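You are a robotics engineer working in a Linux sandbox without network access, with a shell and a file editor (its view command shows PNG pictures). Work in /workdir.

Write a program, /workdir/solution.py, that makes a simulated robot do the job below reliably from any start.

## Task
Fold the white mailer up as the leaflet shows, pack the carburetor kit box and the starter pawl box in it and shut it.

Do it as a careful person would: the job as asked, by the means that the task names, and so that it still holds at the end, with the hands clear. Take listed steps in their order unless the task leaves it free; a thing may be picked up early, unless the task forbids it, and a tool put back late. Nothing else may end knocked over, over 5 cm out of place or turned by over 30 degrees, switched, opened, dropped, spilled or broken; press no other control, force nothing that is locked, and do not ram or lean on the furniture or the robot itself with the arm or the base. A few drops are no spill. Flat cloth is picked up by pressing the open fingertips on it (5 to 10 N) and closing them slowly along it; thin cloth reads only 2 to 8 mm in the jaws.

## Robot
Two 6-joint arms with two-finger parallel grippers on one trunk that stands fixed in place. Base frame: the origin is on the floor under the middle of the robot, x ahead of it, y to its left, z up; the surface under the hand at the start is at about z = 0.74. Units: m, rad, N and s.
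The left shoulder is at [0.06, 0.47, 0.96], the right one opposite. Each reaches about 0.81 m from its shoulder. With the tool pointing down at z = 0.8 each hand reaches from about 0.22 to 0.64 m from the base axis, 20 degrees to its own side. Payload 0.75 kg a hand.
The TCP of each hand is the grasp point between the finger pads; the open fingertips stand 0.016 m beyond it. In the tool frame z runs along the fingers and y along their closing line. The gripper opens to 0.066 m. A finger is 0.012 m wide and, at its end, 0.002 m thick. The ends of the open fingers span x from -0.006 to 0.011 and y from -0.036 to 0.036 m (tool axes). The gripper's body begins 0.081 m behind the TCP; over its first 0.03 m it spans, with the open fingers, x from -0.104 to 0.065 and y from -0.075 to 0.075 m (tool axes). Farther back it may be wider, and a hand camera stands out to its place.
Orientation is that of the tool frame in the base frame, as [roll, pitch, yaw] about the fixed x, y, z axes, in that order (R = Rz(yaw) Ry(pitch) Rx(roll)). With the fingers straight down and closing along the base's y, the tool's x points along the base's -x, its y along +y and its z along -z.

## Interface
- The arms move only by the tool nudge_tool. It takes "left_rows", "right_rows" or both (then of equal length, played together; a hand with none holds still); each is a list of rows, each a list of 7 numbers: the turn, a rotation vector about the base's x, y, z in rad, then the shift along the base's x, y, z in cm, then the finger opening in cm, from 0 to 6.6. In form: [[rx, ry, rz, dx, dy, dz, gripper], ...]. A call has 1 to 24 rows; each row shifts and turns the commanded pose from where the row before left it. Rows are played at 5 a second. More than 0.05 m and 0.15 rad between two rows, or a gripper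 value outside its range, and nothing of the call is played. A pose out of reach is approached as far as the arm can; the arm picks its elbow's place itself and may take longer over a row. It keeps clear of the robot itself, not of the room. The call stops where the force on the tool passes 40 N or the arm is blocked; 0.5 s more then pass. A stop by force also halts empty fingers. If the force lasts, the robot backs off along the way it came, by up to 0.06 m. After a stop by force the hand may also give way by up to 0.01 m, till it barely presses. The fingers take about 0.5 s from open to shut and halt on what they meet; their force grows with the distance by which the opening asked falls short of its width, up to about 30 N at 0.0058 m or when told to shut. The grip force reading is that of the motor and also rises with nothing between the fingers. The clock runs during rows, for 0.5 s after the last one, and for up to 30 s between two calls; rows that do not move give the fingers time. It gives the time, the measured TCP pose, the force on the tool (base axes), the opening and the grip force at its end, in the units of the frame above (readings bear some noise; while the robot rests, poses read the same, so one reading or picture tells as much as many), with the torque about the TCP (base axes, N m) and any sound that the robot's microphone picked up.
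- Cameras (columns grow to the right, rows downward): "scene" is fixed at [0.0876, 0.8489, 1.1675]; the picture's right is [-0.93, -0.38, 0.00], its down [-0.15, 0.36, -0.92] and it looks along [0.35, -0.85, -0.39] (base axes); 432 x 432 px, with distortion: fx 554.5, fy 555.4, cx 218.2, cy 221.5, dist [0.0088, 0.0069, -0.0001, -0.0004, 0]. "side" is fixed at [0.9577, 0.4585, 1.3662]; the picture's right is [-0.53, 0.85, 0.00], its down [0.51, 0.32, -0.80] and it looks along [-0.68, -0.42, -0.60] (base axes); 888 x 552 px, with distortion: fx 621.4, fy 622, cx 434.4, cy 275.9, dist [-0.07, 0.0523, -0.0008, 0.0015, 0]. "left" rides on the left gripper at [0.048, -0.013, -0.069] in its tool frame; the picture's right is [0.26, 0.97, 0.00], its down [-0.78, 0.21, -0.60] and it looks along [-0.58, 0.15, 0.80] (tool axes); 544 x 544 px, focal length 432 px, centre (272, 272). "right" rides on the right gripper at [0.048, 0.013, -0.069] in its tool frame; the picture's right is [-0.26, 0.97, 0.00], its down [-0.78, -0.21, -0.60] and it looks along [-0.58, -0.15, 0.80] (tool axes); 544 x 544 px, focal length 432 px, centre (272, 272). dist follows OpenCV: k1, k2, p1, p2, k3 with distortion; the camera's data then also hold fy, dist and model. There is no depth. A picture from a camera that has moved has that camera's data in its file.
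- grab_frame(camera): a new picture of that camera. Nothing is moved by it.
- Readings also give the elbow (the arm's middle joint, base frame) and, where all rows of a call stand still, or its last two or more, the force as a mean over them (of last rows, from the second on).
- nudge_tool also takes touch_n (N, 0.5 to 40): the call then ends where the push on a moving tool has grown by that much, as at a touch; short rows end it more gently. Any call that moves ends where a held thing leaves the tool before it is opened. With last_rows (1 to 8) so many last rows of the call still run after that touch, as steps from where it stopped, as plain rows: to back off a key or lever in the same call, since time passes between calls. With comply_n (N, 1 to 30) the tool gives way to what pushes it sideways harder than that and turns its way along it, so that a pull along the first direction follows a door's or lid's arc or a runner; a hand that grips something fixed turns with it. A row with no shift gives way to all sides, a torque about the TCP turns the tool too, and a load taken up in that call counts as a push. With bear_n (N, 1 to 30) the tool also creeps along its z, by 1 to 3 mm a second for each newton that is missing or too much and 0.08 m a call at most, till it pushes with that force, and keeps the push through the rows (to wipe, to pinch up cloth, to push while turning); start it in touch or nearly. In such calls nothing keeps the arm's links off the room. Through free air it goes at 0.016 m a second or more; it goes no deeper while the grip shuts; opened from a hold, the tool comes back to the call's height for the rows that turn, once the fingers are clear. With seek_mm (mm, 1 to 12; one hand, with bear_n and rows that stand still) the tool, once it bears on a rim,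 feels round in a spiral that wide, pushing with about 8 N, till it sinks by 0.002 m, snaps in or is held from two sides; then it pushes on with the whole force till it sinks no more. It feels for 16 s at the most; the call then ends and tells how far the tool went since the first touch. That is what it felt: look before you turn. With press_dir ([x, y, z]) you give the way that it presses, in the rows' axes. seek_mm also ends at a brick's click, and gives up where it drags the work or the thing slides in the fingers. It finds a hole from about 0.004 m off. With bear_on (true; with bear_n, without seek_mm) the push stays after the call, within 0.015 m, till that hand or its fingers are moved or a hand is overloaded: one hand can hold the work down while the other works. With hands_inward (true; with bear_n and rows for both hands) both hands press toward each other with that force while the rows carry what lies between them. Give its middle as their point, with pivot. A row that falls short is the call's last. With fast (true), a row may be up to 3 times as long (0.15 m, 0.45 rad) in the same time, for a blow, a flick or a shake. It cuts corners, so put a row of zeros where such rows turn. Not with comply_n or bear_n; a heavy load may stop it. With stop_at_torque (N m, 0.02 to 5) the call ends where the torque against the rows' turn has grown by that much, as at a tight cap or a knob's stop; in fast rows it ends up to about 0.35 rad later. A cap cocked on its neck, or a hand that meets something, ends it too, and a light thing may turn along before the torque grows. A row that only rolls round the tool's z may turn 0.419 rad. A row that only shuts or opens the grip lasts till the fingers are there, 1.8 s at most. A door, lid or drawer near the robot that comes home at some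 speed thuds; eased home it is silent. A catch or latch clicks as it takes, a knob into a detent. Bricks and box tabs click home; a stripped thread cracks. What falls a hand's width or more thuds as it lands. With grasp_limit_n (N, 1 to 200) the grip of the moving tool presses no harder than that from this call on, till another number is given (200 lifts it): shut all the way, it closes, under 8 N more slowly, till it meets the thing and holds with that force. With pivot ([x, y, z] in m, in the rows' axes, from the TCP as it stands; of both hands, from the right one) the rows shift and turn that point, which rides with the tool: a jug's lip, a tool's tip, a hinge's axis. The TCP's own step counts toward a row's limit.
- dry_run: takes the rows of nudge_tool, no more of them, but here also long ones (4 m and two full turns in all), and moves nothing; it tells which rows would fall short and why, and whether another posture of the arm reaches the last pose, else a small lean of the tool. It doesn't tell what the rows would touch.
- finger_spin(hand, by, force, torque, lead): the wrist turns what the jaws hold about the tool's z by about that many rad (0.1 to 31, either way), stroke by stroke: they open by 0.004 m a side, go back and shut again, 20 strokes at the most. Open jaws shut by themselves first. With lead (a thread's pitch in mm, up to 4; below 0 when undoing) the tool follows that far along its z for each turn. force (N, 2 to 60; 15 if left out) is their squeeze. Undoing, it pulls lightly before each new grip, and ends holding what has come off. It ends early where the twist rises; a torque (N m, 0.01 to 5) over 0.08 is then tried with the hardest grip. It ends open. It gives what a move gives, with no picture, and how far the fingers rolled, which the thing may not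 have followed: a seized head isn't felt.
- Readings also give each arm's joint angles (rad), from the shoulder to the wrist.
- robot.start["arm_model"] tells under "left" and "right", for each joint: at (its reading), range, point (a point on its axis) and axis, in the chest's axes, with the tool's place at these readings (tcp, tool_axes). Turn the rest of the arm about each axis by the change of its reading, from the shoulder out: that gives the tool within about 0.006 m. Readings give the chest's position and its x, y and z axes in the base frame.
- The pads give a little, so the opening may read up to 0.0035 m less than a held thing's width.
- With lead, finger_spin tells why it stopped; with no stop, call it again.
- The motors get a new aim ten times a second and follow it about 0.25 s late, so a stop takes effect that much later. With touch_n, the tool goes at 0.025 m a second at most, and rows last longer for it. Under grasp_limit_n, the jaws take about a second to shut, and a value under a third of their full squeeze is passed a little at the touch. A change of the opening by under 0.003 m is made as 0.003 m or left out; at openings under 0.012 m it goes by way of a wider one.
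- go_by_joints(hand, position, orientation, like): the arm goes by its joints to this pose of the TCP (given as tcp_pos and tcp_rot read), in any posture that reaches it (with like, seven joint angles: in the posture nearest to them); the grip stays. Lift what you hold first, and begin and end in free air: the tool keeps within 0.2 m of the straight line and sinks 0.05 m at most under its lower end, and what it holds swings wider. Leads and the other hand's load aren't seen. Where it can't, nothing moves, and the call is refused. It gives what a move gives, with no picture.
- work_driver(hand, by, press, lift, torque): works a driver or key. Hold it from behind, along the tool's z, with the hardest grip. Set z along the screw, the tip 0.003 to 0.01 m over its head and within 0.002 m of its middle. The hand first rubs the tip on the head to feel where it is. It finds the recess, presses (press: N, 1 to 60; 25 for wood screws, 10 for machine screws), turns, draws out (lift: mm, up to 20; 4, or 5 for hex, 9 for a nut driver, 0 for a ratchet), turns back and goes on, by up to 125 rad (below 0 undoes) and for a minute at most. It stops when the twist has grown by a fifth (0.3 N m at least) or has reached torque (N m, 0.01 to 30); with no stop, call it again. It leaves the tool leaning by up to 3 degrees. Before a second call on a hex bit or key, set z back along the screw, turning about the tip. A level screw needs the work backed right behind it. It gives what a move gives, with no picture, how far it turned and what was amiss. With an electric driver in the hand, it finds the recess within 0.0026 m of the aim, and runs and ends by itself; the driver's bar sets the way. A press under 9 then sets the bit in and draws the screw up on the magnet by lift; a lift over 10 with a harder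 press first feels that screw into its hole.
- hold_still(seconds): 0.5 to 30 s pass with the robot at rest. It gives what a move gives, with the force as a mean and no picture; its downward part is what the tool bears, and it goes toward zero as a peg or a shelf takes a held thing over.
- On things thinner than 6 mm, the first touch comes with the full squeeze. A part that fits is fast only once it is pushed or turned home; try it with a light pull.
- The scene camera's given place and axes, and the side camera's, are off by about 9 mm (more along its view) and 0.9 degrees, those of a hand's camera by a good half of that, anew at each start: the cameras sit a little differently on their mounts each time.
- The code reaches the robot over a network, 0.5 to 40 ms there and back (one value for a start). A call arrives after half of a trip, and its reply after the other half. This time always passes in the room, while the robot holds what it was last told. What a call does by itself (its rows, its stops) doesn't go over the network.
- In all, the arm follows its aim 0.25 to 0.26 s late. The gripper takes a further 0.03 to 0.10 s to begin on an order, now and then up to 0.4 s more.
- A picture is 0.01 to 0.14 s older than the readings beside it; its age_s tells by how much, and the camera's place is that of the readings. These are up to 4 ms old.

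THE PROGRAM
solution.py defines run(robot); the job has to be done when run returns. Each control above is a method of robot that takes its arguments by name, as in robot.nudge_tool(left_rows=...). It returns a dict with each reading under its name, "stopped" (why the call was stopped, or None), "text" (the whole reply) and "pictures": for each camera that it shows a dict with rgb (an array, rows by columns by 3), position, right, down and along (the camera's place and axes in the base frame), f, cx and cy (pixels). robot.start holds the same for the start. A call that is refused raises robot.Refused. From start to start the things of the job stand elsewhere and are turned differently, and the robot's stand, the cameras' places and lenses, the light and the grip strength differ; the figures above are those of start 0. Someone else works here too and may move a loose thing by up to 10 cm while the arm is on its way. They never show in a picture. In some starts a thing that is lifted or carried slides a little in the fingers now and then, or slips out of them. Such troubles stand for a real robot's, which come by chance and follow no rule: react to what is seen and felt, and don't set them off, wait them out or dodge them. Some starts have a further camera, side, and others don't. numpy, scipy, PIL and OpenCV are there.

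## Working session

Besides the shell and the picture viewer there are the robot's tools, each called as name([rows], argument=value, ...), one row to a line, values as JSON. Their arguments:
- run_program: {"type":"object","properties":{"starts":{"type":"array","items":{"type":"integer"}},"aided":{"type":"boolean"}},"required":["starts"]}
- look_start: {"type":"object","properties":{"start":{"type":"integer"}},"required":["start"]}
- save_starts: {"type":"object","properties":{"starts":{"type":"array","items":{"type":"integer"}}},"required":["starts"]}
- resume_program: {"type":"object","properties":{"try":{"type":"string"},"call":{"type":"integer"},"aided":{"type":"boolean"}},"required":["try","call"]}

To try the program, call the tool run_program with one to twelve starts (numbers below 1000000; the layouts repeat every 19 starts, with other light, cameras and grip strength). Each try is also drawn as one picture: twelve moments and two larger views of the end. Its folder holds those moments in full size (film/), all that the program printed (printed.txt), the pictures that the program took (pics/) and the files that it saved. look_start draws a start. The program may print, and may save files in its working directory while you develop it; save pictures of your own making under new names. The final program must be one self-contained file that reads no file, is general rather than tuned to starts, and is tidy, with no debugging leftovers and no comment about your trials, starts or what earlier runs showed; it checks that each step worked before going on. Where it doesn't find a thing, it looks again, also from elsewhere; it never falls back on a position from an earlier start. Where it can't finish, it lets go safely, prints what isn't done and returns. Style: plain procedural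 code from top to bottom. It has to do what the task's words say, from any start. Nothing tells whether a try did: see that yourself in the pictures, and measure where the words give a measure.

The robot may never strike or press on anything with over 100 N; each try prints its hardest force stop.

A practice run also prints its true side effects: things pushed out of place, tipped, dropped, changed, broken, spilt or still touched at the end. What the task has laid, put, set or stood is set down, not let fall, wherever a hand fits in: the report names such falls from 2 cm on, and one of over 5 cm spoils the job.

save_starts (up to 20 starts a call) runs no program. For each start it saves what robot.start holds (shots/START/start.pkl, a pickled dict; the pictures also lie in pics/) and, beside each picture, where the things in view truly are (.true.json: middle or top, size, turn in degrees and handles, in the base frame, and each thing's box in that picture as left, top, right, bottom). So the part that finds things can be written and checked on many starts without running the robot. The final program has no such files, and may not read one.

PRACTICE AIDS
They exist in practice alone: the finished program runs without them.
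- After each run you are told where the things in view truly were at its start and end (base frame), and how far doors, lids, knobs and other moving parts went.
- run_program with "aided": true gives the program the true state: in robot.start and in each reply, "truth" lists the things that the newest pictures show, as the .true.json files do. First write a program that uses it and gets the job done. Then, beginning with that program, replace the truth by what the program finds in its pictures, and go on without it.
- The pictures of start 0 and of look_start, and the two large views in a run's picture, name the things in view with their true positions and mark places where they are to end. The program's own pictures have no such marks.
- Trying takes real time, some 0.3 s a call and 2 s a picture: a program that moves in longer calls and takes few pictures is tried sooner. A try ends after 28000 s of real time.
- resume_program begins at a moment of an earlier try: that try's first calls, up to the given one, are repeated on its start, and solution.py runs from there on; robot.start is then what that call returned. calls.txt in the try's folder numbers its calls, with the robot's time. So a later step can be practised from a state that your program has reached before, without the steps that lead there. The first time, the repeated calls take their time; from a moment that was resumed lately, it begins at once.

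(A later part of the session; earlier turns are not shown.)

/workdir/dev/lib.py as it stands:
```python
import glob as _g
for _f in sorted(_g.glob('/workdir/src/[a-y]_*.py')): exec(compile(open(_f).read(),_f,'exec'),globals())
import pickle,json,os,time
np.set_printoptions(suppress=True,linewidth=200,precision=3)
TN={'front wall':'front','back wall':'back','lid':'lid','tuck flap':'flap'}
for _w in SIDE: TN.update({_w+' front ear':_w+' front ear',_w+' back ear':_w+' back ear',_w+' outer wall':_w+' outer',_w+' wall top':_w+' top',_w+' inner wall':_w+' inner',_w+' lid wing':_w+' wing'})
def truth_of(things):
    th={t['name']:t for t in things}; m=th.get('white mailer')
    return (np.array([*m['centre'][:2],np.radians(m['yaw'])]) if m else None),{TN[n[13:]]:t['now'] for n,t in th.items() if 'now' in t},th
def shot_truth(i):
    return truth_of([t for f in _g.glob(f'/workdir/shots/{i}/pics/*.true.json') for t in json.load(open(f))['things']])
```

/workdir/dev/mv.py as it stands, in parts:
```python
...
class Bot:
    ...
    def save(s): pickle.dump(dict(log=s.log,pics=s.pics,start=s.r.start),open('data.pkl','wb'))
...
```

```bash
cd /workdir && cat src/g_pack.py; cat dev/dp; cat dev/build.py; cat dev/aided_stub.py
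```

```text
# ---------------------------------------------------------------- packing

SLOTS = {"carburetor kit box": -27, "starter pawl box": 33}  # where each lies along the floor, mm


def grasp_pose(box, yaw, lean):
    """Across the width of a box that lies with its length along yaw, the tool leaning toward its near end."""
    axes = rot(EZ * (yaw + np.pi / 2)) @ turn(EX, lean) @ tilted(180, 0, -90)
    return np.array([*box["middle"][:2], TABLE + box["base"] + box["size"][2] - 0.0125]), axes


def gets_down(hand, pose, opening):
    """Whether a hand can come down to this pose by the table, clear of the mailer, the robot and the leaflet."""
    q, points = joints_for_tip(hand, pose), outline_points(NOW["place"])
    points = points[points[:, 2] > TABLE + 0.008]
    return (reachable(hand, pose) and reachable(hand, raised(pose, 50)) and q[4] > 0.3
            and np.all(clearances(hand, q, hand_blocks(hand, opening), points, np.zeros(len(points)))
                       > [0.002, -0.01, 0.008, -0.015]))


def best_grasp(box, leans):
    """(hand, yaw, lean) with which a hand reaches the box most easily, or None."""
    for lean in leans:
        choices = []
        for hand, side in SIDE.items():
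            for yaw in (box["yaw"], box["yaw"] + np.pi):
                pose = grasp_pose(box, yaw, lean)
                if gets_down(hand, pose, OPEN):
                    choices.append((abs(joints_for_tip(hand, pose)[5]) - 20 * side * box["middle"][1], hand, yaw, lean))
        if choices:
            return min(choices)[1:]
    return None


def pick_up(name, hand, yaw, lean):
    """Look at a small box once more from close above, take it lightly by its long sides and lift it."""
    box = NOW["boxes"][name]
    fly(hand, raised(grasp_pose(box, yaw, lean), 55), OPEN)
    settle(hand)
    seen = find_level_box(name, box["size"], box["base"], snap(hand), box["middle"], 0.02)
    twist = seen and (seen["yaw"] - yaw + np.pi / 2) % np.pi - np.pi / 2
    if not seen or np.linalg.norm(seen["middle"] - box["middle"]) > 0.02 or abs(twist) > 0.2:
        raise Stuck("the %s is no longer where it was seen" % name)
    trace(("hover", np.round((seen["middle"] - box["middle"]) * 1000, 1).tolist(), round(twist, 3)))
    grasp = grasp_pose(seen, yaw + twist, lean)
    move(free=True, **{hand: raised(grasp, 22)})
    settle(hand)
    move(step=8, **{hand: grasp})
    if tip(hand)[0][2] > grasp[0][2] + 0.007:
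        raise Stuck("the fingers did not get down beside the %s" % name)
    grip(options={"grasp_limit_n": 10}, **{hand: 0})
    trace(gap(hand), hand)
    NOW.update(carrying=box, taken=(hand, grasp))
    check_hold(hand)
    move(step=12, **{hand: raised(grasp, 45)})
    check_hold(hand)


def check_hold(hand):
    if abs(gap(hand) + 1 - NOW["carrying"]["size"][1] * 1000) > 4:
        raise Stuck("the box is not in the jaws")


def put_back():
    """Set a box that is still in the jaws down where it was taken; of one that slipped out, note where it fell."""
    box, (hand, grasp) = NOW["carrying"], NOW["taken"]
    if gap(hand) > 15 and np.linalg.norm((tip(hand)[0] - grasp[0])[:2]) > 0.02:
        try:
            move(step=10, **{hand: (np.r_[tip(hand)[0][:2], TABLE + 0.11], tip(hand)[1])})
            fly(hand, raised(grasp, 45))
        except Stuck as trouble:
            print("The box is set down where the hand is: %s." % trouble)
    below = tip(hand)[0][:2]
    if gap(hand) > 15:
        move(step=6, **{hand: (np.r_[below, grasp[0][2]], grasp[1])})
    box["middle"], NOW["carrying"] = np.r_[below, box["middle"][2]], None


def slide_in_jaws(name, hand, lean):
    """How far (m) the carried box's middle lies from where it was meant to in the jaws."""
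    def pose_of(x):
        return meant + level @ x[:3], level @ rot(EY * x[3])

    size, (p, R) = NOW["carrying"]["size"], tip(hand)
    level = R @ grasp_pose(NOW["carrying"], 0, lean)[1].T
    meant, view = p + level[:, 2] * (0.0125 - size[2] / 2), edge_view(snap(hand))
    spread = np.array([0.004, 0.001, 0.003, 0.08])
    x, share = max((fit_box(name, size, [view], np.array([along, 0, 0, 0]), spread, pose_of)
                    for along in np.linspace(-0.018, 0.018, 9)), key=lambda fit: fit[1] - 5 * abs(fit[0][0]))
    trace(("in jaws", np.round(x * 1000, 1).tolist(), round(share, 2)))
    return level @ x[:3] * (share > 0.45)


def release(hand, spare):
    """Open the jaws this much (mm) wider than the box that they hold."""
    box, NOW["carrying"] = NOW["carrying"], None
    grip(4, {"grasp_limit_n": 200}, **{hand: min(box["size"][1] * 1000 + spare, OPEN)})


def clearance(box, points):
    """How far (m) the nearest of these points lies from a small box, seen from above."""
    local = np.abs((points - box["middle"]) @ rot(EZ * box["yaw"]))[:, :2]
    return np.linalg.norm(np.maximum(local - box["size"][:2] / 2, 0), axis=1).min()


def work_area(goal):
    """Points where the mailer will pass on its way to the goal, and where the hands will work low over the table."""
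    areas = [lattice([0.2, -0.31, 0], [0.485, 0.25, 0], 0.015), lattice([0.26, -0.36, 0], [0.39, 0.36, 0], 0.015)]
    return np.vstack(areas + [outline_points(on_the_way(NOW["place"], goal, t)) for t in np.linspace(0.1, 1, 19)])


def slide_box(name):
    """Slide a small box under the pressing fingertips, toward the open table on its side."""
    box = NOW["boxes"][name]
    hand = "left" if box["middle"][1] > 0 else "right"
    start = box["middle"] + EZ * box["size"][2] / 2
    ways = [unit([0.42, 0.29 * SIDE[hand], start[2]] - start) * 0.06, EY * SIDE[hand] * 0.06]
    choices = ((way, tilted(heading(hand, start) + veer, tilt, spin)) for way in ways
               for tilt in (0, 18, 35) for veer in (180, 0, 90, -90) for spin in (0, 90, -90, 180))
    for way, axes in choices:
        if gets_down(hand, (start, axes), 0) and gets_down(hand, (start + way, axes), 0):
            break
    else:
        raise Stuck("the %s is out of reach" % name)
    park(OTHER[hand])
    fly(hand, lifted((start, axes), 40), 0)
    start = start + EZ * touch_down(hand, (start, axes)) / 1000
    move(step=6, **{hand: [pressed(hand, (p, axes), -EZ * 5) for p in (start, start + way)]})
    trace("slid", hand)
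    box["middle"] = box["middle"] + way
    move(**{hand: [lifted((tip(hand)[0], axes), height) for height in (10, 50)]})


def set_aside(name, area):
    """Move a small box to the nearest spot that is clear of the work, or slide it to where a hand can take it."""
    box = NOW["boxes"][name]
    grasp = best_grasp(box, (17, 32, 2))
    if grasp is None:
        slide_box(name)
        return
    hand, yaw, lean = grasp
    side = SIDE[hand]
    farthest = max(side * box["middle"][1], 0.29)
    others = [other["middle"] for other in NOW["boxes"].values() if other is not box]
    taken = np.vstack([outline_points(NOW["place"]), *others])
    spots = [dict(box, middle=np.array([x, y * side, TABLE + box["size"][2] / 2]), yaw=-side * np.pi / 2, base=0)
             for x, y in lattice([0.33, 0.2], [min(NOW["leaflet"] - 0.05, 0.55), farthest], 0.012)]
    spots = [s for s in spots if reachable(hand, raised(grasp_pose(s, s["yaw"], lean), 45))]
    if not spots:
        raise Stuck("there is no free spot for the %s" % name)
    goal = max(spots, key=lambda s: 5 * min(clearance(s, taken), 0.012) + min(clearance(s, area), 0.02)
               - 0.02 * np.linalg.norm(s["middle"] - box["middle"]))
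    park(OTHER[hand])
    pick_up(name, hand, yaw, lean)
    pose = grasp_pose(goal, goal["yaw"], lean)
    fly(hand, raised(pose, 45))
    move(step=6, **{hand: raised(pose, -1)})
    release(hand, 20)
    NOW["boxes"][name] = goal
    trace(("aside", goal["middle"], clearance(goal, area)))
    move(**{hand: raised(pose, 60)})


def lies_inside(box):
    return box is not None and box["base"] == 0 and np.all(np.abs(in_mailer(box["middle"])[:2]) < [62, 32])


def pack(name):
    """Lay a small box on the mailer's floor, its length from front to back, and see that it lies there."""
    def over_floor(y, height):
        return pose_at((x, y, rest + height), turn(EY, -4 * np.sign(x)) @ turn(EX, 17) @ tilted(180, 0, -90))

    box = look_for_box(name)
    if lies_inside(box):
        NOW["packed"].append(name)
        return
    if best_grasp(box, (17,)) is None:
        set_aside(name, outline_points(NOW["place"]))
        return
    x, rest = SLOTS[name], box["size"][2] * 1000 - 8.5
    if any(in_mailer(NOW["boxes"][other]["middle"])[0] * x > 0 for other in NOW["packed"]):
        x = -x
    hand, yaw, lean = best_grasp(box, (17,))
    park(OTHER[hand])
    pick_up(name, hand, yaw, lean)
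    fly(hand, over_floor(-25, 100))
    move(free=True, step=10, **{hand: over_floor(1, 80)})
    settle(hand)
    check_hold(hand)
    y = 2 - in_mailer(at(0, 0, 0) + slide_in_jaws(name, hand, lean))[1]
    move(step=10, **{hand: [over_floor(y, 75), over_floor(y, 55), over_floor(y, 8)]})
    move(step=3, **{hand: over_floor(y, -1)})
    trace(gap(hand), hand)
    if in_mailer(tip(hand)[0])[2] > rest + 10:
        raise Stuck("the %s did not get down to the mailer's floor" % name)
    release(hand, 7)
    NOW["boxes"][name] = dict(box, middle=at(x, 2, box["size"][2] * 500 + 3), yaw=NOW["place"][2] + np.pi / 2, base=0)
    move(step=12, **{hand: [over_floor(y, 30), over_floor(-3, 75)]})
    grip(**{hand: OPEN})
    seen = find_level_box(name, box["size"], 0, snap(hand), NOW["boxes"][name]["middle"], 0.02)
    if lies_inside(seen):
        NOW["boxes"][name] = seen
        NOW["packed"].append(name)
        trace(("laid", np.round(in_mailer(seen["middle"]), 1).tolist()))
    move(step=12, **{hand: over_floor(-25, 100)})
    trace("out", hand)


# ---------------------------------------------------------------- the lid

def hold_inside(hand):
    """Hold the mailer by its floor, with the fingers astride a locked side."""
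    hold_down(hand, 96, 11, turn(EX, 25) @ tilted(180, -3, -90), OPEN, 24, 100)


def fold_flap(hand):
    """Take the tuck flap from the side and roll the hand about its crease."""
    def on_flap(angle, out=0.0):
        point, _ = on_panel("flap", {"flap": angle}, 55 + out, 220.1 + 42, 0)
        return spot(hand, point, turn(EX, NOW["folds"]["lid"] + angle) @ tilted(180, 88, 180))

    hold_inside(OTHER[hand])
    fly(hand, on_flap(0, 60), 40)
    move(free=True, step=10, **{hand: on_flap(0)})
    grip(**{hand: 0})
    trace(gap(hand), hand)
    for angles in ((15, 30), (45, 60), (75, 90), (105, 120), (135, 150)):
        move(step=6, **{hand: [on_flap(angle) for angle in angles]})
        trace(gap(hand), hand)
    dwell(4)
    move(step=10, **{hand: [on_flap(angle) for angle in (130, 105, 80)]})
    grip(**{hand: 30})
    move(**{hand: on_flap(80, 70)})
    NOW["folds"]["flap"] = 80
    let_go(OTHER[hand], 100)
    trace("out", hand)


def fold_wing(hand):
    """Sweep a lid wing in with one finger, then pinch it flat on the lid, so that it springs back to square."""
    def stage(angle, reach, behind, spare, force):
        point, way = on_panel("right wing", {"right wing": angle}, 77 + reach, 172, behind)
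        opening = (on_panel("lid", {}, 60, 172, spare)[0] - point)[1]
        return stage_of(hand, point, tilted(177, 76), 1, np.clip(opening, 14 * (angle < 170), OPEN), way * force)

    hold_inside(OTHER[hand])
    start, opening, _ = stage(-8, 46, 22, 0, 0)
    fly(hand, drawn_back(start, 50), opening)
    move(free=True, **{hand: start})
    rows = ((15, 48, 6, 18, 3), (45, 48, 4, 18, 3), (75, 47, 3, 18, 2.5), (100, 46, 3, 10, 2.5),
            (125, 44, 3, 4, 2), (150, 40, 3, 2, 1))
    sweep(hand, [stage(*row) for row in rows])
    last = stage(178, 36, 3, 2, 0)
    move(step=6, grips={hand: 0}, **{hand: last[0]})
    dwell(3)
    trace("pinch", hand)
    for pose, opening, _ in (stage(140, 42, 5, 14, 0), stage(100, 50, 8, 18, 0)):
        move(step=10, grips={hand: opening}, **{hand: pose})
    move(**{hand: drawn_back(pose, 75)})
    NOW["folds"][hand + " wing"] = 98
    let_go(OTHER[hand], 100)
    trace("out", hand)


def shut_lid(hand):
    """Take the lid by its front crease, squeeze the flap in, and lead it down behind the front wall."""
    def stage(lid, flap, spare, along, down):
        folds = {"lid": lid, "flap": flap}
        on_lid, way = on_panel("lid", folds, 12, 220.1 - 24, 1.4 + spare)
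        on_flap, _ = on_panel("flap", folds, 12, 220.1 + 24, 1.4 + spare)
        tilt = np.interp(lid, [10, 32, 50], [50, 26, 8])
        axes = turn(EX, NOW["folds"]["back"] + lid + flap / 2 - 180) @ tilted(180, tilt, 0)
        force = way * down + np.cross(EX, way) * along
        return stage_of(hand, on_lid, axes, -1, np.linalg.norm(on_lid - on_flap), force)

    def on_top(lid, lean, opening, force):
        point, way = on_panel("lid", {"lid": lid}, 10, 220.1 - 22, 3)
        return stage_of(hand, point, turn(EX, lean) @ tilted(180, 8, 0), -1, opening, way * force)

    def push(stages):
        for pose, opening, force in stages:
            move(step=6, grips={hand: opening}, **{hand: (pressed(hand, pose, force)[0], pose[1])})
            trace(round(opening), hand)

    lid, flap = NOW["folds"]["lid"], NOW["folds"]["flap"]
    hold_down(OTHER[hand], 83, -12, tilted(180, 35, 180), 30, 18, z=75)
    start, opening, _ = stage(lid, flap, 8, 0, 0)
    fly(hand, drawn_back(start, 45), opening)
    move(free=True, step=10, **{hand: start})
    closing = [stage(max(angle, lid + 3), 120, 0, along, 3)
               for angle, along in ((18, 8), (32, 7), (45, 6), (57, 5), (70, 3))]
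    push([stage(lid, 100, 0, 2, 0), stage(lid + 3, 118, 0, 6, 1), *closing, on_top(70, 30, 45, 3)])
    let_go(OTHER[hand])
    push([on_top(78, 15, OPEN, 4), on_top(88, 0, OPEN, 6), on_top(90, 0, OPEN, 15)])
    dwell(3)
    move(step=8, **{hand: [raised(on_top(90, 0, OPEN, 0)[0], height) for height in (10, 80)]})
    NOW["folds"].update(lid=90, flap=88)
    trace("out", hand)
#!/bin/bash
cd /workdir/dev; PYTHONPATH=.:$PYTHONPATH python "$@"
import glob,re,subprocess
s=''.join(open(f).read() for f in sorted(glob.glob('/workdir/src/[a-y]_*.py')))
s=''.join(l for l in s.splitlines(True) if not re.match(r'\s*trace\(',l))
assert 'trace' not in s
open('/workdir/solution.py','w').write(s); compile(s,'s','exec'); print(len(s.splitlines()))
import sys
sys.path.insert(0,'/workdir/dev')
from exp import *
def run(robot):
    go(robot)
```

```bash
cd /workdir && cat src/f_fold.py
```

```text
# ---------------------------------------------------------------- hands on the mailer

def spot(hand, point, axes, finger=0.0):
    """A pose given for the mailer's right side, mirrored for the left hand.

    The point (mm) lies by finger from the middle of the jaws, along their closing line.
    """
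    point = np.array(point, float) - axes[:, 1] * finger
    if hand == "left":
        point, axes = point * [-1, 1, 1], np.diag([-1, 1, 1]) @ axes @ np.diag([1, -1, 1])
    return pose_at(point, axes)


def raised(pose, height):
    return pose[0] + EZ * height / 1000, pose[1]


def drawn_back(pose, distance):
    return pose[0] - pose[1][:, 2] * distance / 1000, pose[1]


def lifted(pose, height):
    """Off a pressed place: straight up at first, then along a steep tool's own axis."""
    return drawn_back(raised(pose, 6), height - 6) if pose[1][2, 2] < -0.86 else raised(pose, height)


def touch_down(hand, pose):
    """Lower the hand to this pose, and on until it is held up. How much higher (mm) that was."""
    move(free=True, **{hand: lifted(pose, 20)})
    move(step=5, free=True, **{hand: lifted(pose, 12)})
    move(step=5, **{hand: raised(pose, 6)})
    lag = min((tip(hand)[0] - pose[0])[2] * 1000 - 6, 2)
    for depth in (3.5, 6, 8.5, 11):
        move(step=4, **{hand: raised(pose, -depth)})
        height = (tip(hand)[0] - pose[0])[2] * 1000
        if height + depth > max(lag, 0) + 3:
            break
    return height


def hold_down(hand, x, y, axes, opening, force=12.0, height=40, z=4):
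    """Press the card down with both fingertips."""
    pose = spot(hand, (x, y, z), axes)
    fly(hand, lifted(pose, height), opening)
    pose = ARM[hand]["held"] = raised(pose, touch_down(hand, pose))
    move(step=4, **{hand: pressed(hand, pose, -EZ * force)})


def hold_floor(hand, x, y, lean, force=18.0):
    """Hold the mailer by its floor, leaning away from the back wall."""
    hold_down(hand, x, y, turn(EX, lean) @ tilted(180, 0, -90), OPEN, force)


def let_go(hand, height=45):
    """Lift a hand that held the mailer down."""
    move(step=20, **{hand: [lifted(ARM[hand]["held"], 8), lifted(ARM[hand]["held"], height)]})


def pry(hand, edge, spin, radius, height, force):
    """Set one open finger on the table against a panel's side edge, push, and draw the edge up.

    Gives the height (mm) at which the table was felt.
    """
    def at_edge(depth, z):
        return spot(hand, (edge[0] - depth, edge[1], z), tilted(180, 10, spin), -OPEN / 2 * np.sign(spin))

    fly(hand, at_edge(-6, 40), OPEN)
    table = touch_down(hand, at_edge(-6, 0))
    way = unit(at_edge(1, 0)[0] - at_edge(0, 0)[0])
    push = (pressed(hand, at_edge(0, 0), way * force)[0] - at_edge(0, 0)[0]) @ way * 1000
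    move(step=3, **{hand: [at_edge(-4, table - 2)] + [at_edge(push, table - 1.5)] * 3})
    trace(("in", round(push)), hand)
    arc = [at_edge(push * (1 - 0.5 * t * t) + radius - np.sqrt(radius ** 2 - (t * height) ** 2), t * height)
           for t in (0.25, 0.5, 0.75, 1)]
    move(step=2, **{hand: arc})
    trace("up", hand)
    move(step=8, **{hand: [at_edge(-12, height), at_edge(-12, height + 25)]})
    return table


def on_arc(x, hinge, radius, angle, behind=1.4):
    """A point on the outer face of a wall that turns about the level line Y = hinge."""
    c, s = np.cos(np.radians(angle)), np.sin(np.radians(angle))
    return np.array([x, hinge + np.sign(hinge) * (radius * c + behind * s), 1.4 + radius * s - behind * c])


def start_wall(hand, end):
    """Bend an ear of the front (end -1) or back wall (1) up, slide a finger on under the wall, and lift that."""
    def under(angle, out=0.0):
        axes = tilted(180, np.interp(angle, [6, 92], [57, 74]), 90 - max(end, 0) * 0.45 * max(angle - 20, 0))
        point = on_arc(72 + out, 51.5 * end, 55, angle, 1.4 + 3 * np.sin(np.radians(angle)))
        return spot(hand, point, axes, -OPEN / 2)

    hold_floor(OTHER[hand], *((22, -12, 7) if end > 0 else (30, 4, 16)))
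    table = pry(hand, (131.5, 72 if end > 0 else -88), 90 * end, 46.5, 33, 6.5)
    fly(hand, raised(under(3, 75), 30))
    move(free=True, step=10, **{hand: raised(under(3, 75), table + 4)})
    settle(hand)
    move(step=6, **{hand: [raised(under(angle, out), table + spare)
                           for angle, out, spare in ((3, 30, 3.5), (4, 14, 2), (7, 0, 1))]})
    trace("under", hand)
    move(step=6, **{hand: [under(angle) for angle in (18, 30, 45, 60, 75, 90, 100)]})
    dwell(3)
    trace("lift", hand)
    move(step=10, **{hand: [under(70), under(46), under(44, 75), raised(under(44, 75), 40)]})
    wall = "back" if end > 0 else "front"
    NOW["folds"].update({wall: 47, "%s %s ear" % (hand, wall): 22})
    let_go(OTHER[hand])
    trace("out", hand)


def bend_wall(hand, on_wall, end, first, last):
    """Push a wall round its crease until the fingertips have come to the last angle, and keep it there a while.

    Each aim lies beyond the wall by as much as the soft arm fell short of the one before.
    """
    lead = np.zeros(3)
    for angle in [*np.linspace(first, last - 8, 7), *np.arange(last - 4, last + 16, 2)]:
        pose = on_wall(angle)
        if not move(step=6, **{hand: (pose[0] + lead, pose[1])}):
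            raise Stuck("the %s hand was held up" % hand)
        _, y, z = in_mailer(tip(hand)[0])
        if np.degrees(np.arctan2(z - 1.4, y * end - 51.5)) > last - 1:
            break
        if angle < last - 6:
            lead += pose[0] - tip(hand)[0]
            lead *= 0.02 / max(0.02, np.linalg.norm(lead))
    dwell(4)
    trace(("flat", angle), hand)


def hold_side(hand):
    """Hold the mailer by a side that still lies flat."""
    hold_down(hand, 146, 0, tilted(180, 38, 0), OPEN, 22)


def flatten_back():
    """Fold the back wall far down over the floor by its lid, so that it springs back to upright."""
    def on_lid(angle, out=0.0):
        slope = np.radians(angle + np.interp(angle, [34, 125, 150], [0, 6, 0]))
        up = np.interp(angle, [105, 150], [32, -6])
        point = on_arc(55, 51.5, 69.2, angle, 0) + rot(EX * slope) @ [0, up, -4]
        axes = tilted(np.interp(angle, [90, 150], [195, 180]), np.interp(angle, [35, 60, 90, 150], [77, 82, 70, 42]), 0)
        return spot("right", point - unit(axes[:, 2] * [1, 1, 0]) * out, axes)

    first = min(NOW["folds"]["back"] - 6, 70)
    hold_side("left")
    fly("right", raised(on_lid(first, 95), 15), 0)
    move(free=True, step=10, right=on_lid(first, 95))
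    move(step=10, right=on_lid(first))
    bend_wall("right", on_lid, 1, first + 14, 146 if first < 60 else 151)
    move(step=12, right=[on_lid(angle) for angle in (145, 130, 110, 90, 76)] + [on_lid(74, 80)])
    NOW["folds"].update({"back": 89, "lid": 2, "left back ear": -28, "right back ear": -28})
    let_go("left")
    trace("out", "right")


def flatten_front():
    """Fold the front wall far down over the floor, so that it springs back to upright."""
    def on_front(angle):
        axes = turn(EX, np.interp(angle, [50, 150], [5, 24])) @ tilted(180, 0, -90)
        radius, behind = np.interp(angle, [40, 60, 140], [64, 58, 54]), np.interp(angle, [40, 90, 175], [12, 7, 3])
        return spot("right", on_arc(-15, -51.5, radius, angle, behind), axes)

    first = min(NOW["folds"]["front"] - 12, 60)
    hold_side("left")
    start = on_front(first)
    start = (start[0] + at(0, -14, 0) - at(0, 0, 0), start[1])
    fly("right", raised(start, 30), 0)
    move(free=True, step=10, right=start)
    bend_wall("right", on_front, -1, first + 4, 152 if first < 55 else 156)
    move(step=10, right=[on_front(angle) for angle in (140, 120, 100, 75)] + [raised(on_front(68), 70)])
    NOW["folds"].update({"front": 89, "left front ear": -20, "right front ear": -20})
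    let_go("left")
    trace("out", "right")


def on_panel(name, folds, x, y, behind):
    """A point (mm, in the mailer's frame) behind a panel, with these folds changed, and the way to push it on."""
    R, t = panel_frames(np.zeros(3), {**NOW["folds"], **folds})[name]
    return R @ [x, y, -behind] + (t - EZ * TABLE) * 1000, R[:, 2]


def stage_of(hand, point, axes, finger, opening, force):
    """One finger (+1 or -1 along the closing line) at a point, pushing with a force given in the mailer's frame."""
    return (spot(hand, point, axes, finger * opening / 2), float(opening),
            rot(EZ * NOW["place"][2]) @ (force * np.array([-SIDE[hand], 1, 1])))


def sweep(hand, stages, most=0.016):
    """Push through (pose, opening, force) stages, aiming beyond each by as much as the arm fell short of the last."""
    lead = np.zeros(3)
    for pose, opening, force in stages:
        aim = pressed(hand, pose, force)
        if not move(step=6, grips={hand: opening}, **{hand: (aim[0] + lead, pose[1])}):
            raise Stuck("the %s hand was held up" % hand)
        lead = 0.5 * lead + 0.7 * (pose[0] - tip(hand)[0])
        lead *= most / max(most, np.linalg.norm(lead))
        trace(round(opening), hand)


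def fold_ear(hand, end):
    """Sweep an ear in with one finger, then pinch it flat on its wall, so that it springs back to square."""
    wall = "back" if end > 0 else "front"
    ear = "right %s ear" % wall

    def stage(angle, reach, behind, spare, force):
        height = np.interp(angle, [45, 100], [13, 33 if end > 0 else 24])
        axes = tilted(177, np.interp(angle, [45, 100], [50, 66])) if end > 0 else tilted(184, 46)
        point, way = on_panel(ear, {ear: angle}, 85 + reach, (51 + height) * end, behind)
        point[2] = height
        opening = (on_panel(wall, {}, 60, (51 + height) * end, spare)[0] - point)[1] * end
        return stage_of(hand, point, axes, end, np.clip(opening, 14 * (angle < 170), OPEN), way * force)

    first, stand = min(NOW["folds"]["%s %s ear" % (hand, wall)], 80), NOW["folds"][wall]
    hold_floor(OTHER[hand], 20, 2, 15, 22)
    start, opening, _ = stage(first - 8, 34, 22 if first < 30 else 12, 18 * (first > 30), 0)
    fly(hand, drawn_back(start, 50), opening)
    move(free=True, **{hand: start})
    rows = ((-10, 36, 10, 18, 2), (15, 36, 6, 18, 3), (45, 36, 4, 18, 3), (75, 35, 3, 18, 2.5),
            (100, 34, 3, 10, 2.5), (125, 33, 3, 4, 2), (150, 31, 3, 2, 1))
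    sweep(hand, [stage(*row) for row in rows if row[0] > first])
    move(step=6, grips={hand: 0}, **{hand: stage(178, 30, 3, 2, 0)[0]})
    dwell(3)
    trace("pinch", hand)
    NOW["folds"][wall] = 91  # let go from the inner side, the wall rests more upright
    for pose, opening, _ in (stage(140, 33, 5, 1.4, 0), stage(92, 38, 8, 1.4, 0), stage(92, 38, 8, 16, 0)):
        move(step=8, grips={hand: opening}, **{hand: pose})
        trace(round(opening), hand)
    move(**{hand: drawn_back(pose, 60)})
    NOW["folds"].update({wall: max(stand, 86), "%s %s ear" % (hand, wall): 98})
    let_go(OTHER[hand], 90)
    trace("out", hand)


def on_side(hand, rise, roll, reach, axes, finger, opening, force, y=-17):
    """A stage on a side's inner half, with the outer half risen and the inner one rolled by these angles.

    With no opening given, the other finger backs the outer half.
    """
    folds = {"right outer": rise, "right top": roll / 2, "right inner": roll / 2}
    point, way = on_panel("right inner", folds, 164.1 + reach, y, 1.4)
    if opening is None:
        opening = np.clip(90 + np.interp(roll, [90, 150], [12, 1]) - point[0], 0, OPEN)
    return stage_of(hand, point, axes, finger, opening, way * force)


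def front_grip(hand, x=45, y=-101, tilt=22):
    """The pose for pinching the front wall from above."""
    return spot(hand, on_panel("front", {}, x, y, 0)[0], turn(EX, 90 - NOW["folds"]["front"]) @ tilted(180, tilt, 0))


def take_front(hand):
    """Pinch the raised front wall."""
    pose = front_grip(hand)
    fly(hand, raised(pose, 40), 40)
    move(free=True, step=10, **{hand: pose})
    grip(options={"grasp_limit_n": 200}, **{hand: 0})
    trace(gap(hand), hand)
    ARM[hand]["held"] = pose


def leave_front(hand):
    """Set the pinched front wall upright and let it go."""
    stand = NOW["folds"]["front"]
    NOW["folds"]["front"] = 91
    move(step=6, **{hand: [ARM[hand]["held"], front_grip(hand)]})
    grip(**{hand: 30})
    move(**{hand: raised(front_grip(hand), 45)})
    NOW["folds"]["front"] = stand


def raise_side(hand):
    """Tip the mailer up by its front wall, put a finger under a side, and push that up and over against the ears."""
    def stage(rise, roll, reach, tilt, force):
        return on_side(hand, rise, roll, reach, tilted(180, tilt, 90), -1, OPEN, force)

    def tipped(degrees):
        R, hinge = turn(at(1000, 0, 0) - at(0, 0, 0), -degrees), at(0, 51.5, 0)
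        return hinge + R @ (held[0] - hinge), R @ held[1]

    holder = OTHER[hand]
    take_front(holder)
    held = ARM[holder]["held"]
    fly(hand, raised(stage(2, 0, 88, 50, 0)[0], 30), OPEN)
    move(free=True, step=10, **{hand: stage(2, 0, 88, 50, 0)[0]})
    move(step=8, **{holder: [tipped(9), tipped(18)]})
    trace("tipped", holder, hand)
    move(step=8, **{hand: stage(2, 0, 52, 50, 0)[0]})
    trace("under", hand)
    move(step=6, **{holder: [tipped(9), held, pressed(holder, held, -EZ * 9)],
                    hand: [stage(rise, 0, 52, 51, 0)[0] for rise in (5, 8, 10)]})
    trace("down", holder, hand)
    rows = ((28, 0, 52, 52, 1), (48, 0, 50, 55, 1.5), (70, 0, 50, 58, 1.5), (90, 3, 50, 60, 2),
            (92, 25, 50, 60, 4), (92, 50, 50, 60, 4), (92, 70, 50, 63, 3.5))
    sweep(hand, [stage(*row) for row in rows])
    dwell(2)
    back = [stage(*row)[0] for row in ((92, 40, 52, 60, 0), (70, 25, 55, 60, 0), (42, 22, 55, 58, 0))]
    move(step=12, **{hand: back + [drawn_back(back[-1], 50)]})
    NOW["folds"].update({hand + " outer": 48, hand + " top": 29, hand + " inner": 2})
    leave_front(holder)
    trace("out", hand)


def hold_astride(hand):
    """Hold the mailer with the fingers on both sides of a side's crease."""
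    hold_down(hand, 94, 3, turn(EX, 16) @ tilted(180, -3, -90), OPEN, 24, 90)


def lock_side(hand):
    """Roll a raised side's inner half down over the ears, and pinch the two halves till the tab drops into its slot."""
    def axes(tilt):
        return turn(EX, 16) @ tilted(180, tilt, -90)

    def stage(rise, roll, reach, tilt, opening, force):
        return on_side(hand, rise, roll, reach, axes(tilt), -1, opening, force, y=0)

    def on_outer(rise):
        point, way = on_panel("right outer", {"right outer": rise}, 142, 0, 1.4)
        return stage_of(hand, point, axes(19), 1, OPEN, way * 2)

    rolled = NOW["folds"][hand + " top"] + NOW["folds"][hand + " inner"]
    if rolled < 45:
        rows = ((38, 20, 52, 12, OPEN, 0), (62, 30, 52, 15, OPEN, 1.5), (88, 36, 52, 18, OPEN, 2),
                (92, 55, 48, 18, OPEN, 3), (92, 76, 45, 16, OPEN, 3.5), (92, 98, 48, 14, None, 3))
        stages = [stage(*row) for row in rows]
    else:  # an inner half that is half rolled no longer lifts the outer one all the way: the other finger does
        rows = ((44, rolled - 10, 44, 19, OPEN, 0), (62, rolled + 4, 44, 19, OPEN, 1.5),
                (75, max(rolled, 88), 44, 19, OPEN, 2))
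        stages = [stage(*row) for row in rows] + [on_outer(80), on_outer(91)]
    start, _, _ = stages.pop(0)
    hold_astride(OTHER[hand])
    fly(hand, (start[0] + spot(hand, (12, 0, 0), axes(0))[0] - at(0, 0, 0), start[1]), OPEN)
    sweep(hand, stages)
    sweep(hand, [stage(91, 120, 52, 11, None, 3), stage(90, 145, 56, 8, None, 2)])
    clicks = NOW["clicks"]
    for force in (9, 9, 14, 14):
        move(step=6, grips={hand: 34}, options={"grasp_limit_n": 200}, **{hand: spot(hand, (74, 0, 11), axes(0))})
        move(step=2.5, grips={hand: 0}, **{hand: spot(hand, (82, 0, 16), axes(0))})
        trace(("pinch", gap(hand)), hand)
        if gap(hand) < 13:
            move(step=3, **{hand: pressed(hand, (tip(hand)[0], ARM[hand]["goal"][1]), -EZ * force)})
            for limit in (10, 6, 3, 2):
                grip(5, {"grasp_limit_n": limit}, **{hand: 0})
                trace((limit, gap(hand)), hand)
        if NOW["clicks"] > clicks:
            break
    grip(3, {"grasp_limit_n": 200}, **{hand: 30})
    move(**{hand: drawn_back(spot(hand, (82, 0, 16), axes(0)), 85)})
    if NOW["clicks"] > clicks:
        top = spot(hand, (83, 0, 72), axes(0))
        move(grips={hand: 0}, **{hand: raised(top, 25)})
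        top = raised(top, touch_down(hand, top))
        move(step=4, **{hand: pressed(hand, top, -EZ * 16)})
        trace("top", hand)
        move(**{hand: [raised(top, 10), raised(top, 50)]})
    angles = (90, 90, 90, 90, 90) if NOW["clicks"] > clicks else (52, 41, 68, 88, 88)
    NOW["folds"].update(zip([hand + part for part in (" outer", " top", " inner", " front ear", " back ear")], angles))
    let_go(OTHER[hand], 90)
    trace("out", hand)


def outline_points(place):
    """The corners of all panels in the base frame, with the mailer at that place."""
    return np.vstack([t + PANEL_POINTS[name] @ R.T for name, (R, t) in panel_frames(place, NOW["folds"]).items()])


def on_the_way(start, goal, share):
    """A place part of the way to another, turning about the blank's middle and keeping off the leaflet."""
    def middle(yaw):
        return np.array([-np.sin(yaw), np.cos(yaw), 0]) * 0.06

    yaw = start[2] + share * ((goal[2] - start[2] + np.pi) % (2 * np.pi) - np.pi)
    place = (1 - share) * (start + middle(start[2])) + share * (goal + middle(goal[2])) - middle(yaw)
    place[2] = yaw
    x, _, z = outline_points(place).T
    return place - EX * max((x - NOW["leaflet"] - 0.3 * (z - TABLE)).max() + 0.005, 0)


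def is_at(goal, distance=0.012, degrees=4.0):
    off = on_the_way(NOW["place"], goal, 1) - NOW["place"]
    return np.hypot(*off[:2]) < distance and abs(off[2]) < np.radians(degrees)


def drag(goal):
    """Slide the mailer toward a place under the pressing fingertips of both hands, as far as they can go."""
    def pressing(hand, place, point):
        return np.array([*place[:2], TABLE]) + rot(EZ * place[2]) @ point / 1000, tilted(65 * SIDE[hand], 0)

    def fits(hand, point):
        poses = [pressing(hand, place, point) for place in places]
        return (off_card(point) < -14 and (NOW["folds"].get("back", 0) < 10 or point[1] < 10)
                and all(reachable(hand, pose) and 0.24 < pose[0][0] < NOW["leaflet"] - 0.07 for pose in poses))

    start, pairs = NOW["place"], []
    for share in (1.4, 1, 0.75, 0.5, 0.35, 0.2, 0.1):
        places = [on_the_way(start, goal, share * t) for t in (0, 0.25, 0.5, 0.75, 1)]
        if abs(places[-1][2] - start[2]) > np.radians(56):
            continue
        across = rot(-EZ * places[2][2]) @ EY * 100
        middles = sorted(lattice([-120, -60], [120, 160], 15), key=lambda p: np.hypot(p[0], p[1] - 25))
        pairs = ({hand: np.r_[middle, 4] + across * side for hand, side in SIDE.items()} for middle in middles)
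        points = next((pair for pair in pairs if all(fits(hand, pair[hand]) for hand in SIDE)), None)
        if points:
            break
    else:
        raise Stuck("the hands do not reach the mailer")
    park(*SIDE)
    for hand in SIDE:
        fly(hand, raised(pressing(hand, start, points[hand]), 40), 0)
    for hand in SIDE:
        points[hand][2] += touch_down(hand, pressing(hand, start, points[hand]))
    lead = {hand: np.zeros(3) for hand in SIDE}
    for count, place in enumerate([start] + places[1:] + places[-1:]):
        poses = {hand: pressing(hand, place, points[hand]) for hand in SIDE}
        move(step=8, **{hand: (pressed(hand, poses[hand], -EZ * 9)[0] + lead[hand], poses[hand][1]) for hand in SIDE})
        for hand in SIDE:
            lag = (poses[hand][0] - tip(hand)[0]) * [1, 1, 0] * (count > 0)
            lead[hand] = np.clip(lead[hand] + 0.7 * lag, -0.015, 0.015)
    NOW["place"] = places[-1]
    trace(("dragged", share), *SIDE)
    move(step=20, **{hand: [raised(poses[hand], height) for height in (10, 70)] for hand in SIDE})


def slide_by_wall(hand, place):
    """Take the raised front wall and slide the mailer to another place."""
    def on_wall():
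        return front_grip(hand, 32, -98, 0)

    start = NOW["place"]
    park(OTHER[hand])
    fly(hand, drawn_back(on_wall(), 50), 40)
    move(free=True, step=10, **{hand: on_wall()})
    grip(**{hand: 0})
    trace(gap(hand), hand)
    poses = []
    for t in (0.25, 0.5, 0.75, 1):
        NOW["place"] = on_the_way(start, place, t)
        poses.append(on_wall())
    move(step=8, **{hand: poses})
    trace("slid", hand)
    grip(**{hand: 30})
    move(**{hand: drawn_back(on_wall(), 50)})
```

```bash
cd /workdir && cat dev/exp.py; ls dev; ls runs | sed 's/_start.*//' | uniq -c | tail -12; for r in runs/077_* runs/078_*; do echo $r $(tail -45 $r/calls.txt | grep -c go_by_joints) $(grep -c go_by_joints $r/calls.txt); done
```

```text
from lib import *
import lib
LOG=open('log.txt','w')
def pr(*a):
    print(*[np.round(x,1).tolist() if isinstance(x,np.ndarray) else (round(float(x),3) if isinstance(x,(float,np.floating)) else x) for x in a],file=LOG,flush=True)
def short(n): return ''.join(w[0] for w in n.split()).upper() if ' ' in n else n
def T(*names):
    pl,f,th=truth_of(NOW.get('truth',[]))
    s=' '.join(f'{short(n)}={v:.{int(abs(v)<6)}f}' for n,v in f.items() if (not names and abs(v)>3.5) or any(k in n for k in names))
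    if pl is not None and 'tref' in NOW:
        pl=to_cal(pl); d=in_mailer(np.r_[pl[:2],th['white mailer']['centre'][2]]); s+=f" |d {d[0]:.0f} {d[1]:.0f} {d[2]:.0f} {(np.degrees(pl[2]-NOW['place'][2])+180)%360-180:.0f} t{th['white mailer']['tilt']}"
    return s
def H(h): 
    r=NOW['reply']; p=in_mailer(tip(h)[0]); g=in_mailer(ARM[h]['goal'][0])
    return f"{h[0]}:({p[0]:.0f},{p[1]:.0f},{p[2]:.1f}) e({p[0]-g[0]:.0f},{p[1]-g[1]:.0f},{p[2]-g[2]:.0f}) F{np.round(np.array(r[h+'_wrist_force'])@rot(EZ*NOW['place'][2])).astype(int).tolist()}".replace(', ',',')+(' STOP '+r['stopped'][:60] if r['stopped'] else '')
def setup(robot,tag):
    begin(Proxy(robot)); fn=f'/workdir/dev/cal_{tag}.pkl'
    if os.path.exists(fn):
        c=pickle.load(open(fn,'rb'))
        for h in SIDE: ARM[h].update(cal=c[h][0],mount=c[h][1]); ARM[h]['goal']=tip(h)
        NOW['place']=c['place']
        away()
    else:
        e=calibrate(); pr('cal',e,NOW['place'].tolist()); 
        for h in SIDE: pr(h,ARM[h]['cal']*1000)
        pickle.dump(dict(place=NOW['place'],**{h:(ARM[h]['cal'],ARM[h]['mount']) for h in SIDE}),open(fn,'wb'))
    t=truth_of(robot.start['truth'])[0]; NOW['toff']=NOW['place']-t
def true_place():
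    pl=truth_of(NOW['truth'])[0]; return pl+NOW['toff']

def finger(x,y,z,R,opening=66.0):
    """pose that puts the lower finger's end at x,y,z"""
    p,A=pose_at((x,y,z),R); return p+A[:,1]*opening/2000*np.sign(A[2,1]),A
def FH(h,opening=66.0):
    p,A=tip(h); g,B=ARM[h]['goal']; s=np.sign(B[2,1]); p=in_mailer(p-A[:,1]*opening/2000*s); g=in_mailer(g-B[:,1]*opening/2000*s)
    return f"{h[0]}f:({p[0]:.0f},{p[1]:.0f},{p[2]:.1f}) e({p[0]-g[0]:.0f},{p[1]-g[1]:.0f},{p[2]-g[2]:.1f}) F{np.round(np.array(NOW['reply'][h+'_wrist_force'])@rot(EZ*NOW['place'][2])).astype(int).tolist()}".replace(', ',',')

import copy
class Proxy:
    def __init__(s,robot,n=0): s.r=robot; s.start=robot.start; s.Refused=robot.Refused; s.n=n; s.log=[]
    def __getattr__(s,name):
        f=getattr(s.r,name)
        def g(**k):
            s.n+=1; r=f(**k)
            if name=='go_by_joints' and s.n>3: pr('GBJ',k['hand'],r['stopped'])
            if name=='nudge_tool':
                s.log.append(({h:ARM[h]['command'] for h in SIDE},{a:b for a,b in r.items() if a not in('pictures','truth')}))
                snd=[l for l in r['text'].split('\n') if 'sound' in l.lower() or 'click' in l.lower()]
                if snd: pr('SOUND',snd)
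                if any('out of reach' in k for k in r): pr('REACH',[k for k in r if 'out of reach' in k][0][:40])
                if r['stopped']: pr('STOPPED',r['stopped'][:NOW.get('stoplen',100)])
            if 'truth' in r: NOW['truth']=r['truth']
            return r
        return g
def ck(name,say=True):
    n=NOW['robot'].n
    if say: pr('CK',name,n,'t',NOW['reply']['t'])
    now={k:v for k,v in NOW.items() if k not in('robot','views')}; now['reply']={k:v for k,v in now['reply'].items() if k!='pictures'}
    pickle.dump((n,now,{h:dict(a,pictures=[]) for h,a in ARM.items()}),open(f'ck_{n}.pkl','wb'))
def resume(robot,run,n):
    n,now,arm=pickle.load(open(_g.glob(f'/workdir/runs/{run}*/ck_{n}.pkl')[0],'rb'))
    NOW.update(now); ARM.update(arm); NOW['robot']=Proxy(robot,n)
def dump(): pickle.dump((NOW['robot'].log,ARM),open('calls.pkl','wb'))
def FM(f): return rot(EZ*NOW['place'][2])@np.array(f,float)
def hold(s): NOW['reply']=NOW['robot'].hold_still(seconds=s)
def EH(side='right'):
    f=truth_of(NOW['truth'])[1]; a=np.radians(np.cumsum([f.get(side+' '+n,np.nan) for n in('outer','top','inner')]))
    return f"edge {88.2+np.cos(a)@[69.1,6.8,67.4]:.1f},{np.sin(a)@[69.1,6.8,67.4]:.1f}"
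def trace(tag,*hands):
    pr(' ',tag,*[H(h) for h in hands],T())
lib.trace=trace
def to_cal(p):
    t,c=NOW['tref']; d=c[2]-t[2]; return np.r_[c[:2]+rot(EZ*d)[:2,:2]@(np.array(p[:2])-t[:2]),p[2]+d]
def true_look(*doubt):
    if 'tref' not in NOW: return
    tr=[]; NOW['tag']=('look',NOW['robot'].n,doubt,NOW['place'].copy(),dict(NOW['folds']),list(NOW['packed']),NOW['tref'])
    for h in outward(SIDE): fly(h,look_pose(h),OPEN)
    for n in ('left','right')+tuple(n for n in FIXED if n in NOW['robot'].start['pictures']): snap(n); tr+=NOW['truth']
    NOW['unseen']=[d for d in doubt if d not in truth_of(tr)[1]]
    if NOW['unseen']: pr('UNSEEN',NOW['unseen'])
    NOW['tag']=None; NOW['truth']=tr; pl,f,th=truth_of(tr); old=NOW['place']
    if pl is not None: NOW['place']=to_cal(pl); NOW['place'][2]=old[2]+(NOW['place'][2]-old[2]+np.pi)%(2*np.pi)-np.pi
    NOW['folds'].update(f); pr('LOOK',NOW['robot'].n,NOW['place']*[1000,1000,57.3],'moved',(NOW['place']-old)*[1000,1000,57.3],T().split('|')[0])
    ck('auto',False)
def true_box(name):
    h='left' if 'carb' in name else 'right'; th=truth_of(NOW['robot'].start['truth'])[2]
    guess=NOW['boxes'][name]['middle'] if name in NOW['boxes'] else np.array(th[name]['centre'])
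    NOW['tag']=('box',name,NOW['place'].copy(),dict(NOW['folds']),NOW['tref']); park(OTHER[h])
    for v in (-45,45):
        pose=view_pose(h,guess,tilted(heading(h,guess)+v,0),0.27)
        if roomy(h,pose): fly(h,pose,OPEN); snap(h)
    NOW['tag']=None; t=truth_of(NOW['truth'])[2][name]; p=to_cal([*t['centre'][:2],np.radians(t['yaw'])])
    NOW['boxes'][name]=dict(middle=np.r_[p[:2],t['centre'][2]],yaw=p[2],size=np.array(t['size'])); pr('BOX',name[:4],p*[1000,1000,57.3],t['tilt'])
_cal=lib.calibrate
def aided_cal(a):
    NOW['tag']=('cal',len(a)); r=_cal(a); NOW['tag']=None
    if NOW.get('truth'):
        t=truth_of([x for p in REC[-6:] for x in p['truth']])[0]; c=NOW['place'].copy(); t[2]=c[2]+(t[2]-c[2]+np.pi)%(2*np.pi)-np.pi
        NOW['tref']=(t,c); pr('toff',(c-t)*[1000,1000,57.3])
    return r
lib.calibrate=aided_cal
def use_truth(): lib.look=true_look; lib.look_for_box=true_box
def F(n): return truth_of(NOW['truth'])[1].get(n,np.nan)
def away():
    for h in SIDE: fly(h,park_pose(h))

_play=lib.play
def dev_play(paths,grips=None,free=False,**o):
    import inspect
    where=[f'{f.function}:{f.lineno}' for f in inspect.stack()[1:5] if f.function not in('move','fly','<module>')][:1]
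    for h,path in paths.items():
        if OTHER[h] in paths: continue
        pl,bx,lf=NOW['place'],NOW['boxes'],NOW['leaflet']; NOW.update(place=None,boxes={},leaflet=9)
        pts,rad=obstacles(h); lib.TABLE=0
        g=ARM[h]['grip'] if not grips or h not in grips else float(np.broadcast_to(grips[h],len(path))[-1])
        qs=np.array([joints_for_tip(h,p) for p in path])
        c=min(room(h,q,hand_blocks(h,g),pts,rad) for q in qs[::-2])
        lib.TABLE=0.74; NOW.update(place=pl,boxes=bx,leaflet=lf)
        if c<0.008: pr('   TIGHT',h,where,round(c*1000))
        if qs[:,2].min()<0.5 or abs(qs[:,3]).max()>2.75 or qs[:,4].min()<0.22 or qs[:,4].max()>2.05 or abs(qs[:,5]).max()>2.97: pr('   JOINTS',h,where,qs[:,2:].min(0),qs[:,2:].max(0))
    return _play(paths,grips,free,**o)
lib.play=dev_play
BOXN={'carb':'carburetor kit box','pawl':'starter pawl box'}
def true_boxes():
    th=truth_of(NOW['truth'])[2]
    for k,n in BOXN.items():
        if n in th: NOW['boxes'][k]=dict(middle=np.array(th[n]['centre'])+[*NOW['toff'][:2],0],yaw=np.radians(th[n]['yaw']),size=np.array(th[n]['size']))
def B():
    th=truth_of(NOW['truth'])[2]
    return ' '.join(f"{k}{np.round(in_mailer(np.array(th[n]['centre'])+[*NOW['toff'][:2],0])).tolist()} y{th[n]['yaw']-np.degrees(NOW['place'][2]):.0f} t{th[n]['tilt']}" for k,n in BOXN.items() if n in th)
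# recording of pictures for offline vision work
REC=[]
_snap=lib.snap
def rec_snap(name):
    p=_snap(name); REC.append(dict({k:v for k,v in p.items() if k!='rgb'},png=cv2.imencode('.png',p['rgb'])[1].tobytes(),truth=NOW.get('truth'),tag=NOW.get('tag'),
        hands={h:(joints(h),gap(h)) for h in SIDE},cam=camera_of(p),mount=ARM[name]['mount'] if name in SIDE else None,t=NOW['reply']['t'])); return p
lib.snap=snap=rec_snap
def save_rec(**k): pickle.dump(dict(pics=REC,arm={h:dict(a,pictures=[]) for h,a in ARM.items()},now={a:b for a,b in NOW.items() if a not in('robot','views','reply')},**k),open('rec.pkl','wb'))
def load_rec(run):
    d=pickle.load(open(sorted(_g.glob(f"/workdir/runs/{run}*/rec.pkl"))[0],'rb'))
    for p in d['pics']: p['rgb']=cv2.imdecode(np.frombuffer(p.pop('png'),np.uint8),1)
    ARM.update(d['arm']); NOW.clear(); NOW.update(d['now']); return d
import glob as _g

def go(robot,first=0,last=9,back=None):
    t0=time.time()
    try:
        if back: resume(robot,*back)
        else: begin(Proxy(robot))
        for st in list(STAGES.values())[first:last]: st()
        pr('DONE')
    except Stuck as e: pr('FAILED',str(e))
    except Exception as e:
        import traceback; pr(traceback.format_exc())
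    finally:
        pr('calls',NOW['robot'].n,'pics',len(REC),'cpu',round(time.process_time()),'real',round(time.time()-t0)); save_rec(start=robot.start.get('truth'))

_look=lib.look; _lfb=lib.look_for_box
def seen_look(*doubt):
    NOW['tag']=('look',NOW['robot'].n,doubt,NOW['place'].copy(),dict(NOW['folds']),list(NOW['packed']),NOW.get('tref')); old=NOW['place'].copy(); k=len(REC)
    try: _look(*doubt)
    finally: NOW['tag']=None
    f=NOW['folds']; s=' '.join(f'{short(n)}={v:.0f}' for n,v in f.items() if abs(v)>7)
    if 'tref' in NOW:
        NOW['truth']=[t for p in REC[k:] for t in p['truth']]; pl,tf,th=truth_of(NOW['truth'])
        s+=' ERR '+' '.join(f'{short(n)}{f[n]-v:+.0f}' for n,v in tf.items() if abs(f[n]-v)>(2 if n in('front','back') else 8))
        if pl is not None: e=to_cal(pl)-NOW['place']; e[2]=(e[2]+np.pi)%(2*np.pi)-np.pi; s+=str((e*[1000,1000,57.3]).round().astype(int).tolist())
    pr('LOOK',NOW['robot'].n,(NOW['place']*[1000,1000,57.3]).round().astype(int),'moved',((NOW['place']-old)*[1000,1000,57.3]).round().astype(int),s); ck('auto',False)
def seen_box(name):
    NOW['tag']=('box',name,NOW['place'].copy(),dict(NOW['folds']),NOW.get('tref'))
    try: b=_lfb(name)
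    finally: NOW['tag']=None
    pr('BOX',name[:4],b['middle']*1000,np.degrees(b['yaw'])); return b
lib.look=seen_look; lib.look_for_box=seen_box
_resume=resume
def resume(robot,run,n):
    _resume(robot,run,n)
    for b in NOW['boxes'].values(): b.setdefault('base',0)
__pycache__
aided_stub.py
brief.sh
build.py
cal1.py
cal2.py
cal3.py
cal_15.pkl
ck_b1.pkl
ck_b2.pkl
ck_back.pkl
ck_bleft.pkl
ck_bright.pkl
ck_ears.pkl
ck_eleft.pkl
ck_eright.pkl
ck_f1.pkl
ck_front.pkl
ck_h1.pkl
ck_h2.pkl
ck_hold.pkl
ck_lleft.pkl
ck_lright.pkl
ck_p0.pkl
ck_p1.pkl
ck_p2.pkl
ck_rleft.pkl
ck_rright.pkl
ck_s1.pkl
ck_s10.pkl
ck_s11.pkl
ck_s12.pkl
ck_s2.pkl
ck_s3.pkl
ck_s4.pkl
ck_s5.pkl
ck_s6.pkl
ck_s7.pkl
ck_s8.pkl
ck_s9.pkl
ck_w0.pkl
ck_wing.pkl
clear.py
d1.py
d2.py
d3.py
d4.py
d5.py
d6.py
d7.py
d8.py
d9.py
dp
drop.py
ed.py
exp.py
fing.py
fr3.py
fr4.py
fric.py
geo0.py
handview.py
inside.py
kin.py
kp.py
last2.py
lib.py
lint.py
log.txt
model.py
mont.py
mv.py
off.py
part.sh
rect0.py
sag.py
sag2.py
show.sh
t_search.py
t_top.py
v0.py
v1.py
v2.py
v3.py
      1 067
      1 068
      1 069
      1 070
      1 071
      1 072
      1 073
      1 074
      1 075
      1 076
      8 077
     12 078
runs/077_start112 2 4
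runs/077_start113 0 4
runs/077_start114 2 4
runs/077_start115 4 6
runs/077_start116 2 4
runs/077_start117 0 2
runs/077_start118 0 2
runs/077_start129 2 4
runs/078_start119 0 2
runs/078_start120 0 2
runs/078_start121 2 4
runs/078_start122 2 4
runs/078_start123 0 4
runs/078_start124 0 2
runs/078_start125 4 6
runs/078_start126 0 2
runs/078_start127 2 6
runs/078_start128 0 2
runs/078_start130 0 6
runs/078_start148 4 6
```

```bash
cd /workdir && python - <<'E'
from PIL import Image, ImageDraw
d='runs/078_start148/pics/'
names=['782_left','783_right','784_scene','785_side','819_left','820_right','821_scene','822_side']
W=Image.new('RGB',(1800,900))
for i,n in enumerate(names):
    im=Image.open(d+n+'.png').convert('RGB'); im.thumbnail((450,450)); ImageDraw.Draw(im).text((3,3),n,fill='yellow'); W.paste(im,((i%4)*450,(i//4)*450))
W.save('/tmp/m148.png')
E
```

```text
(no output)
```

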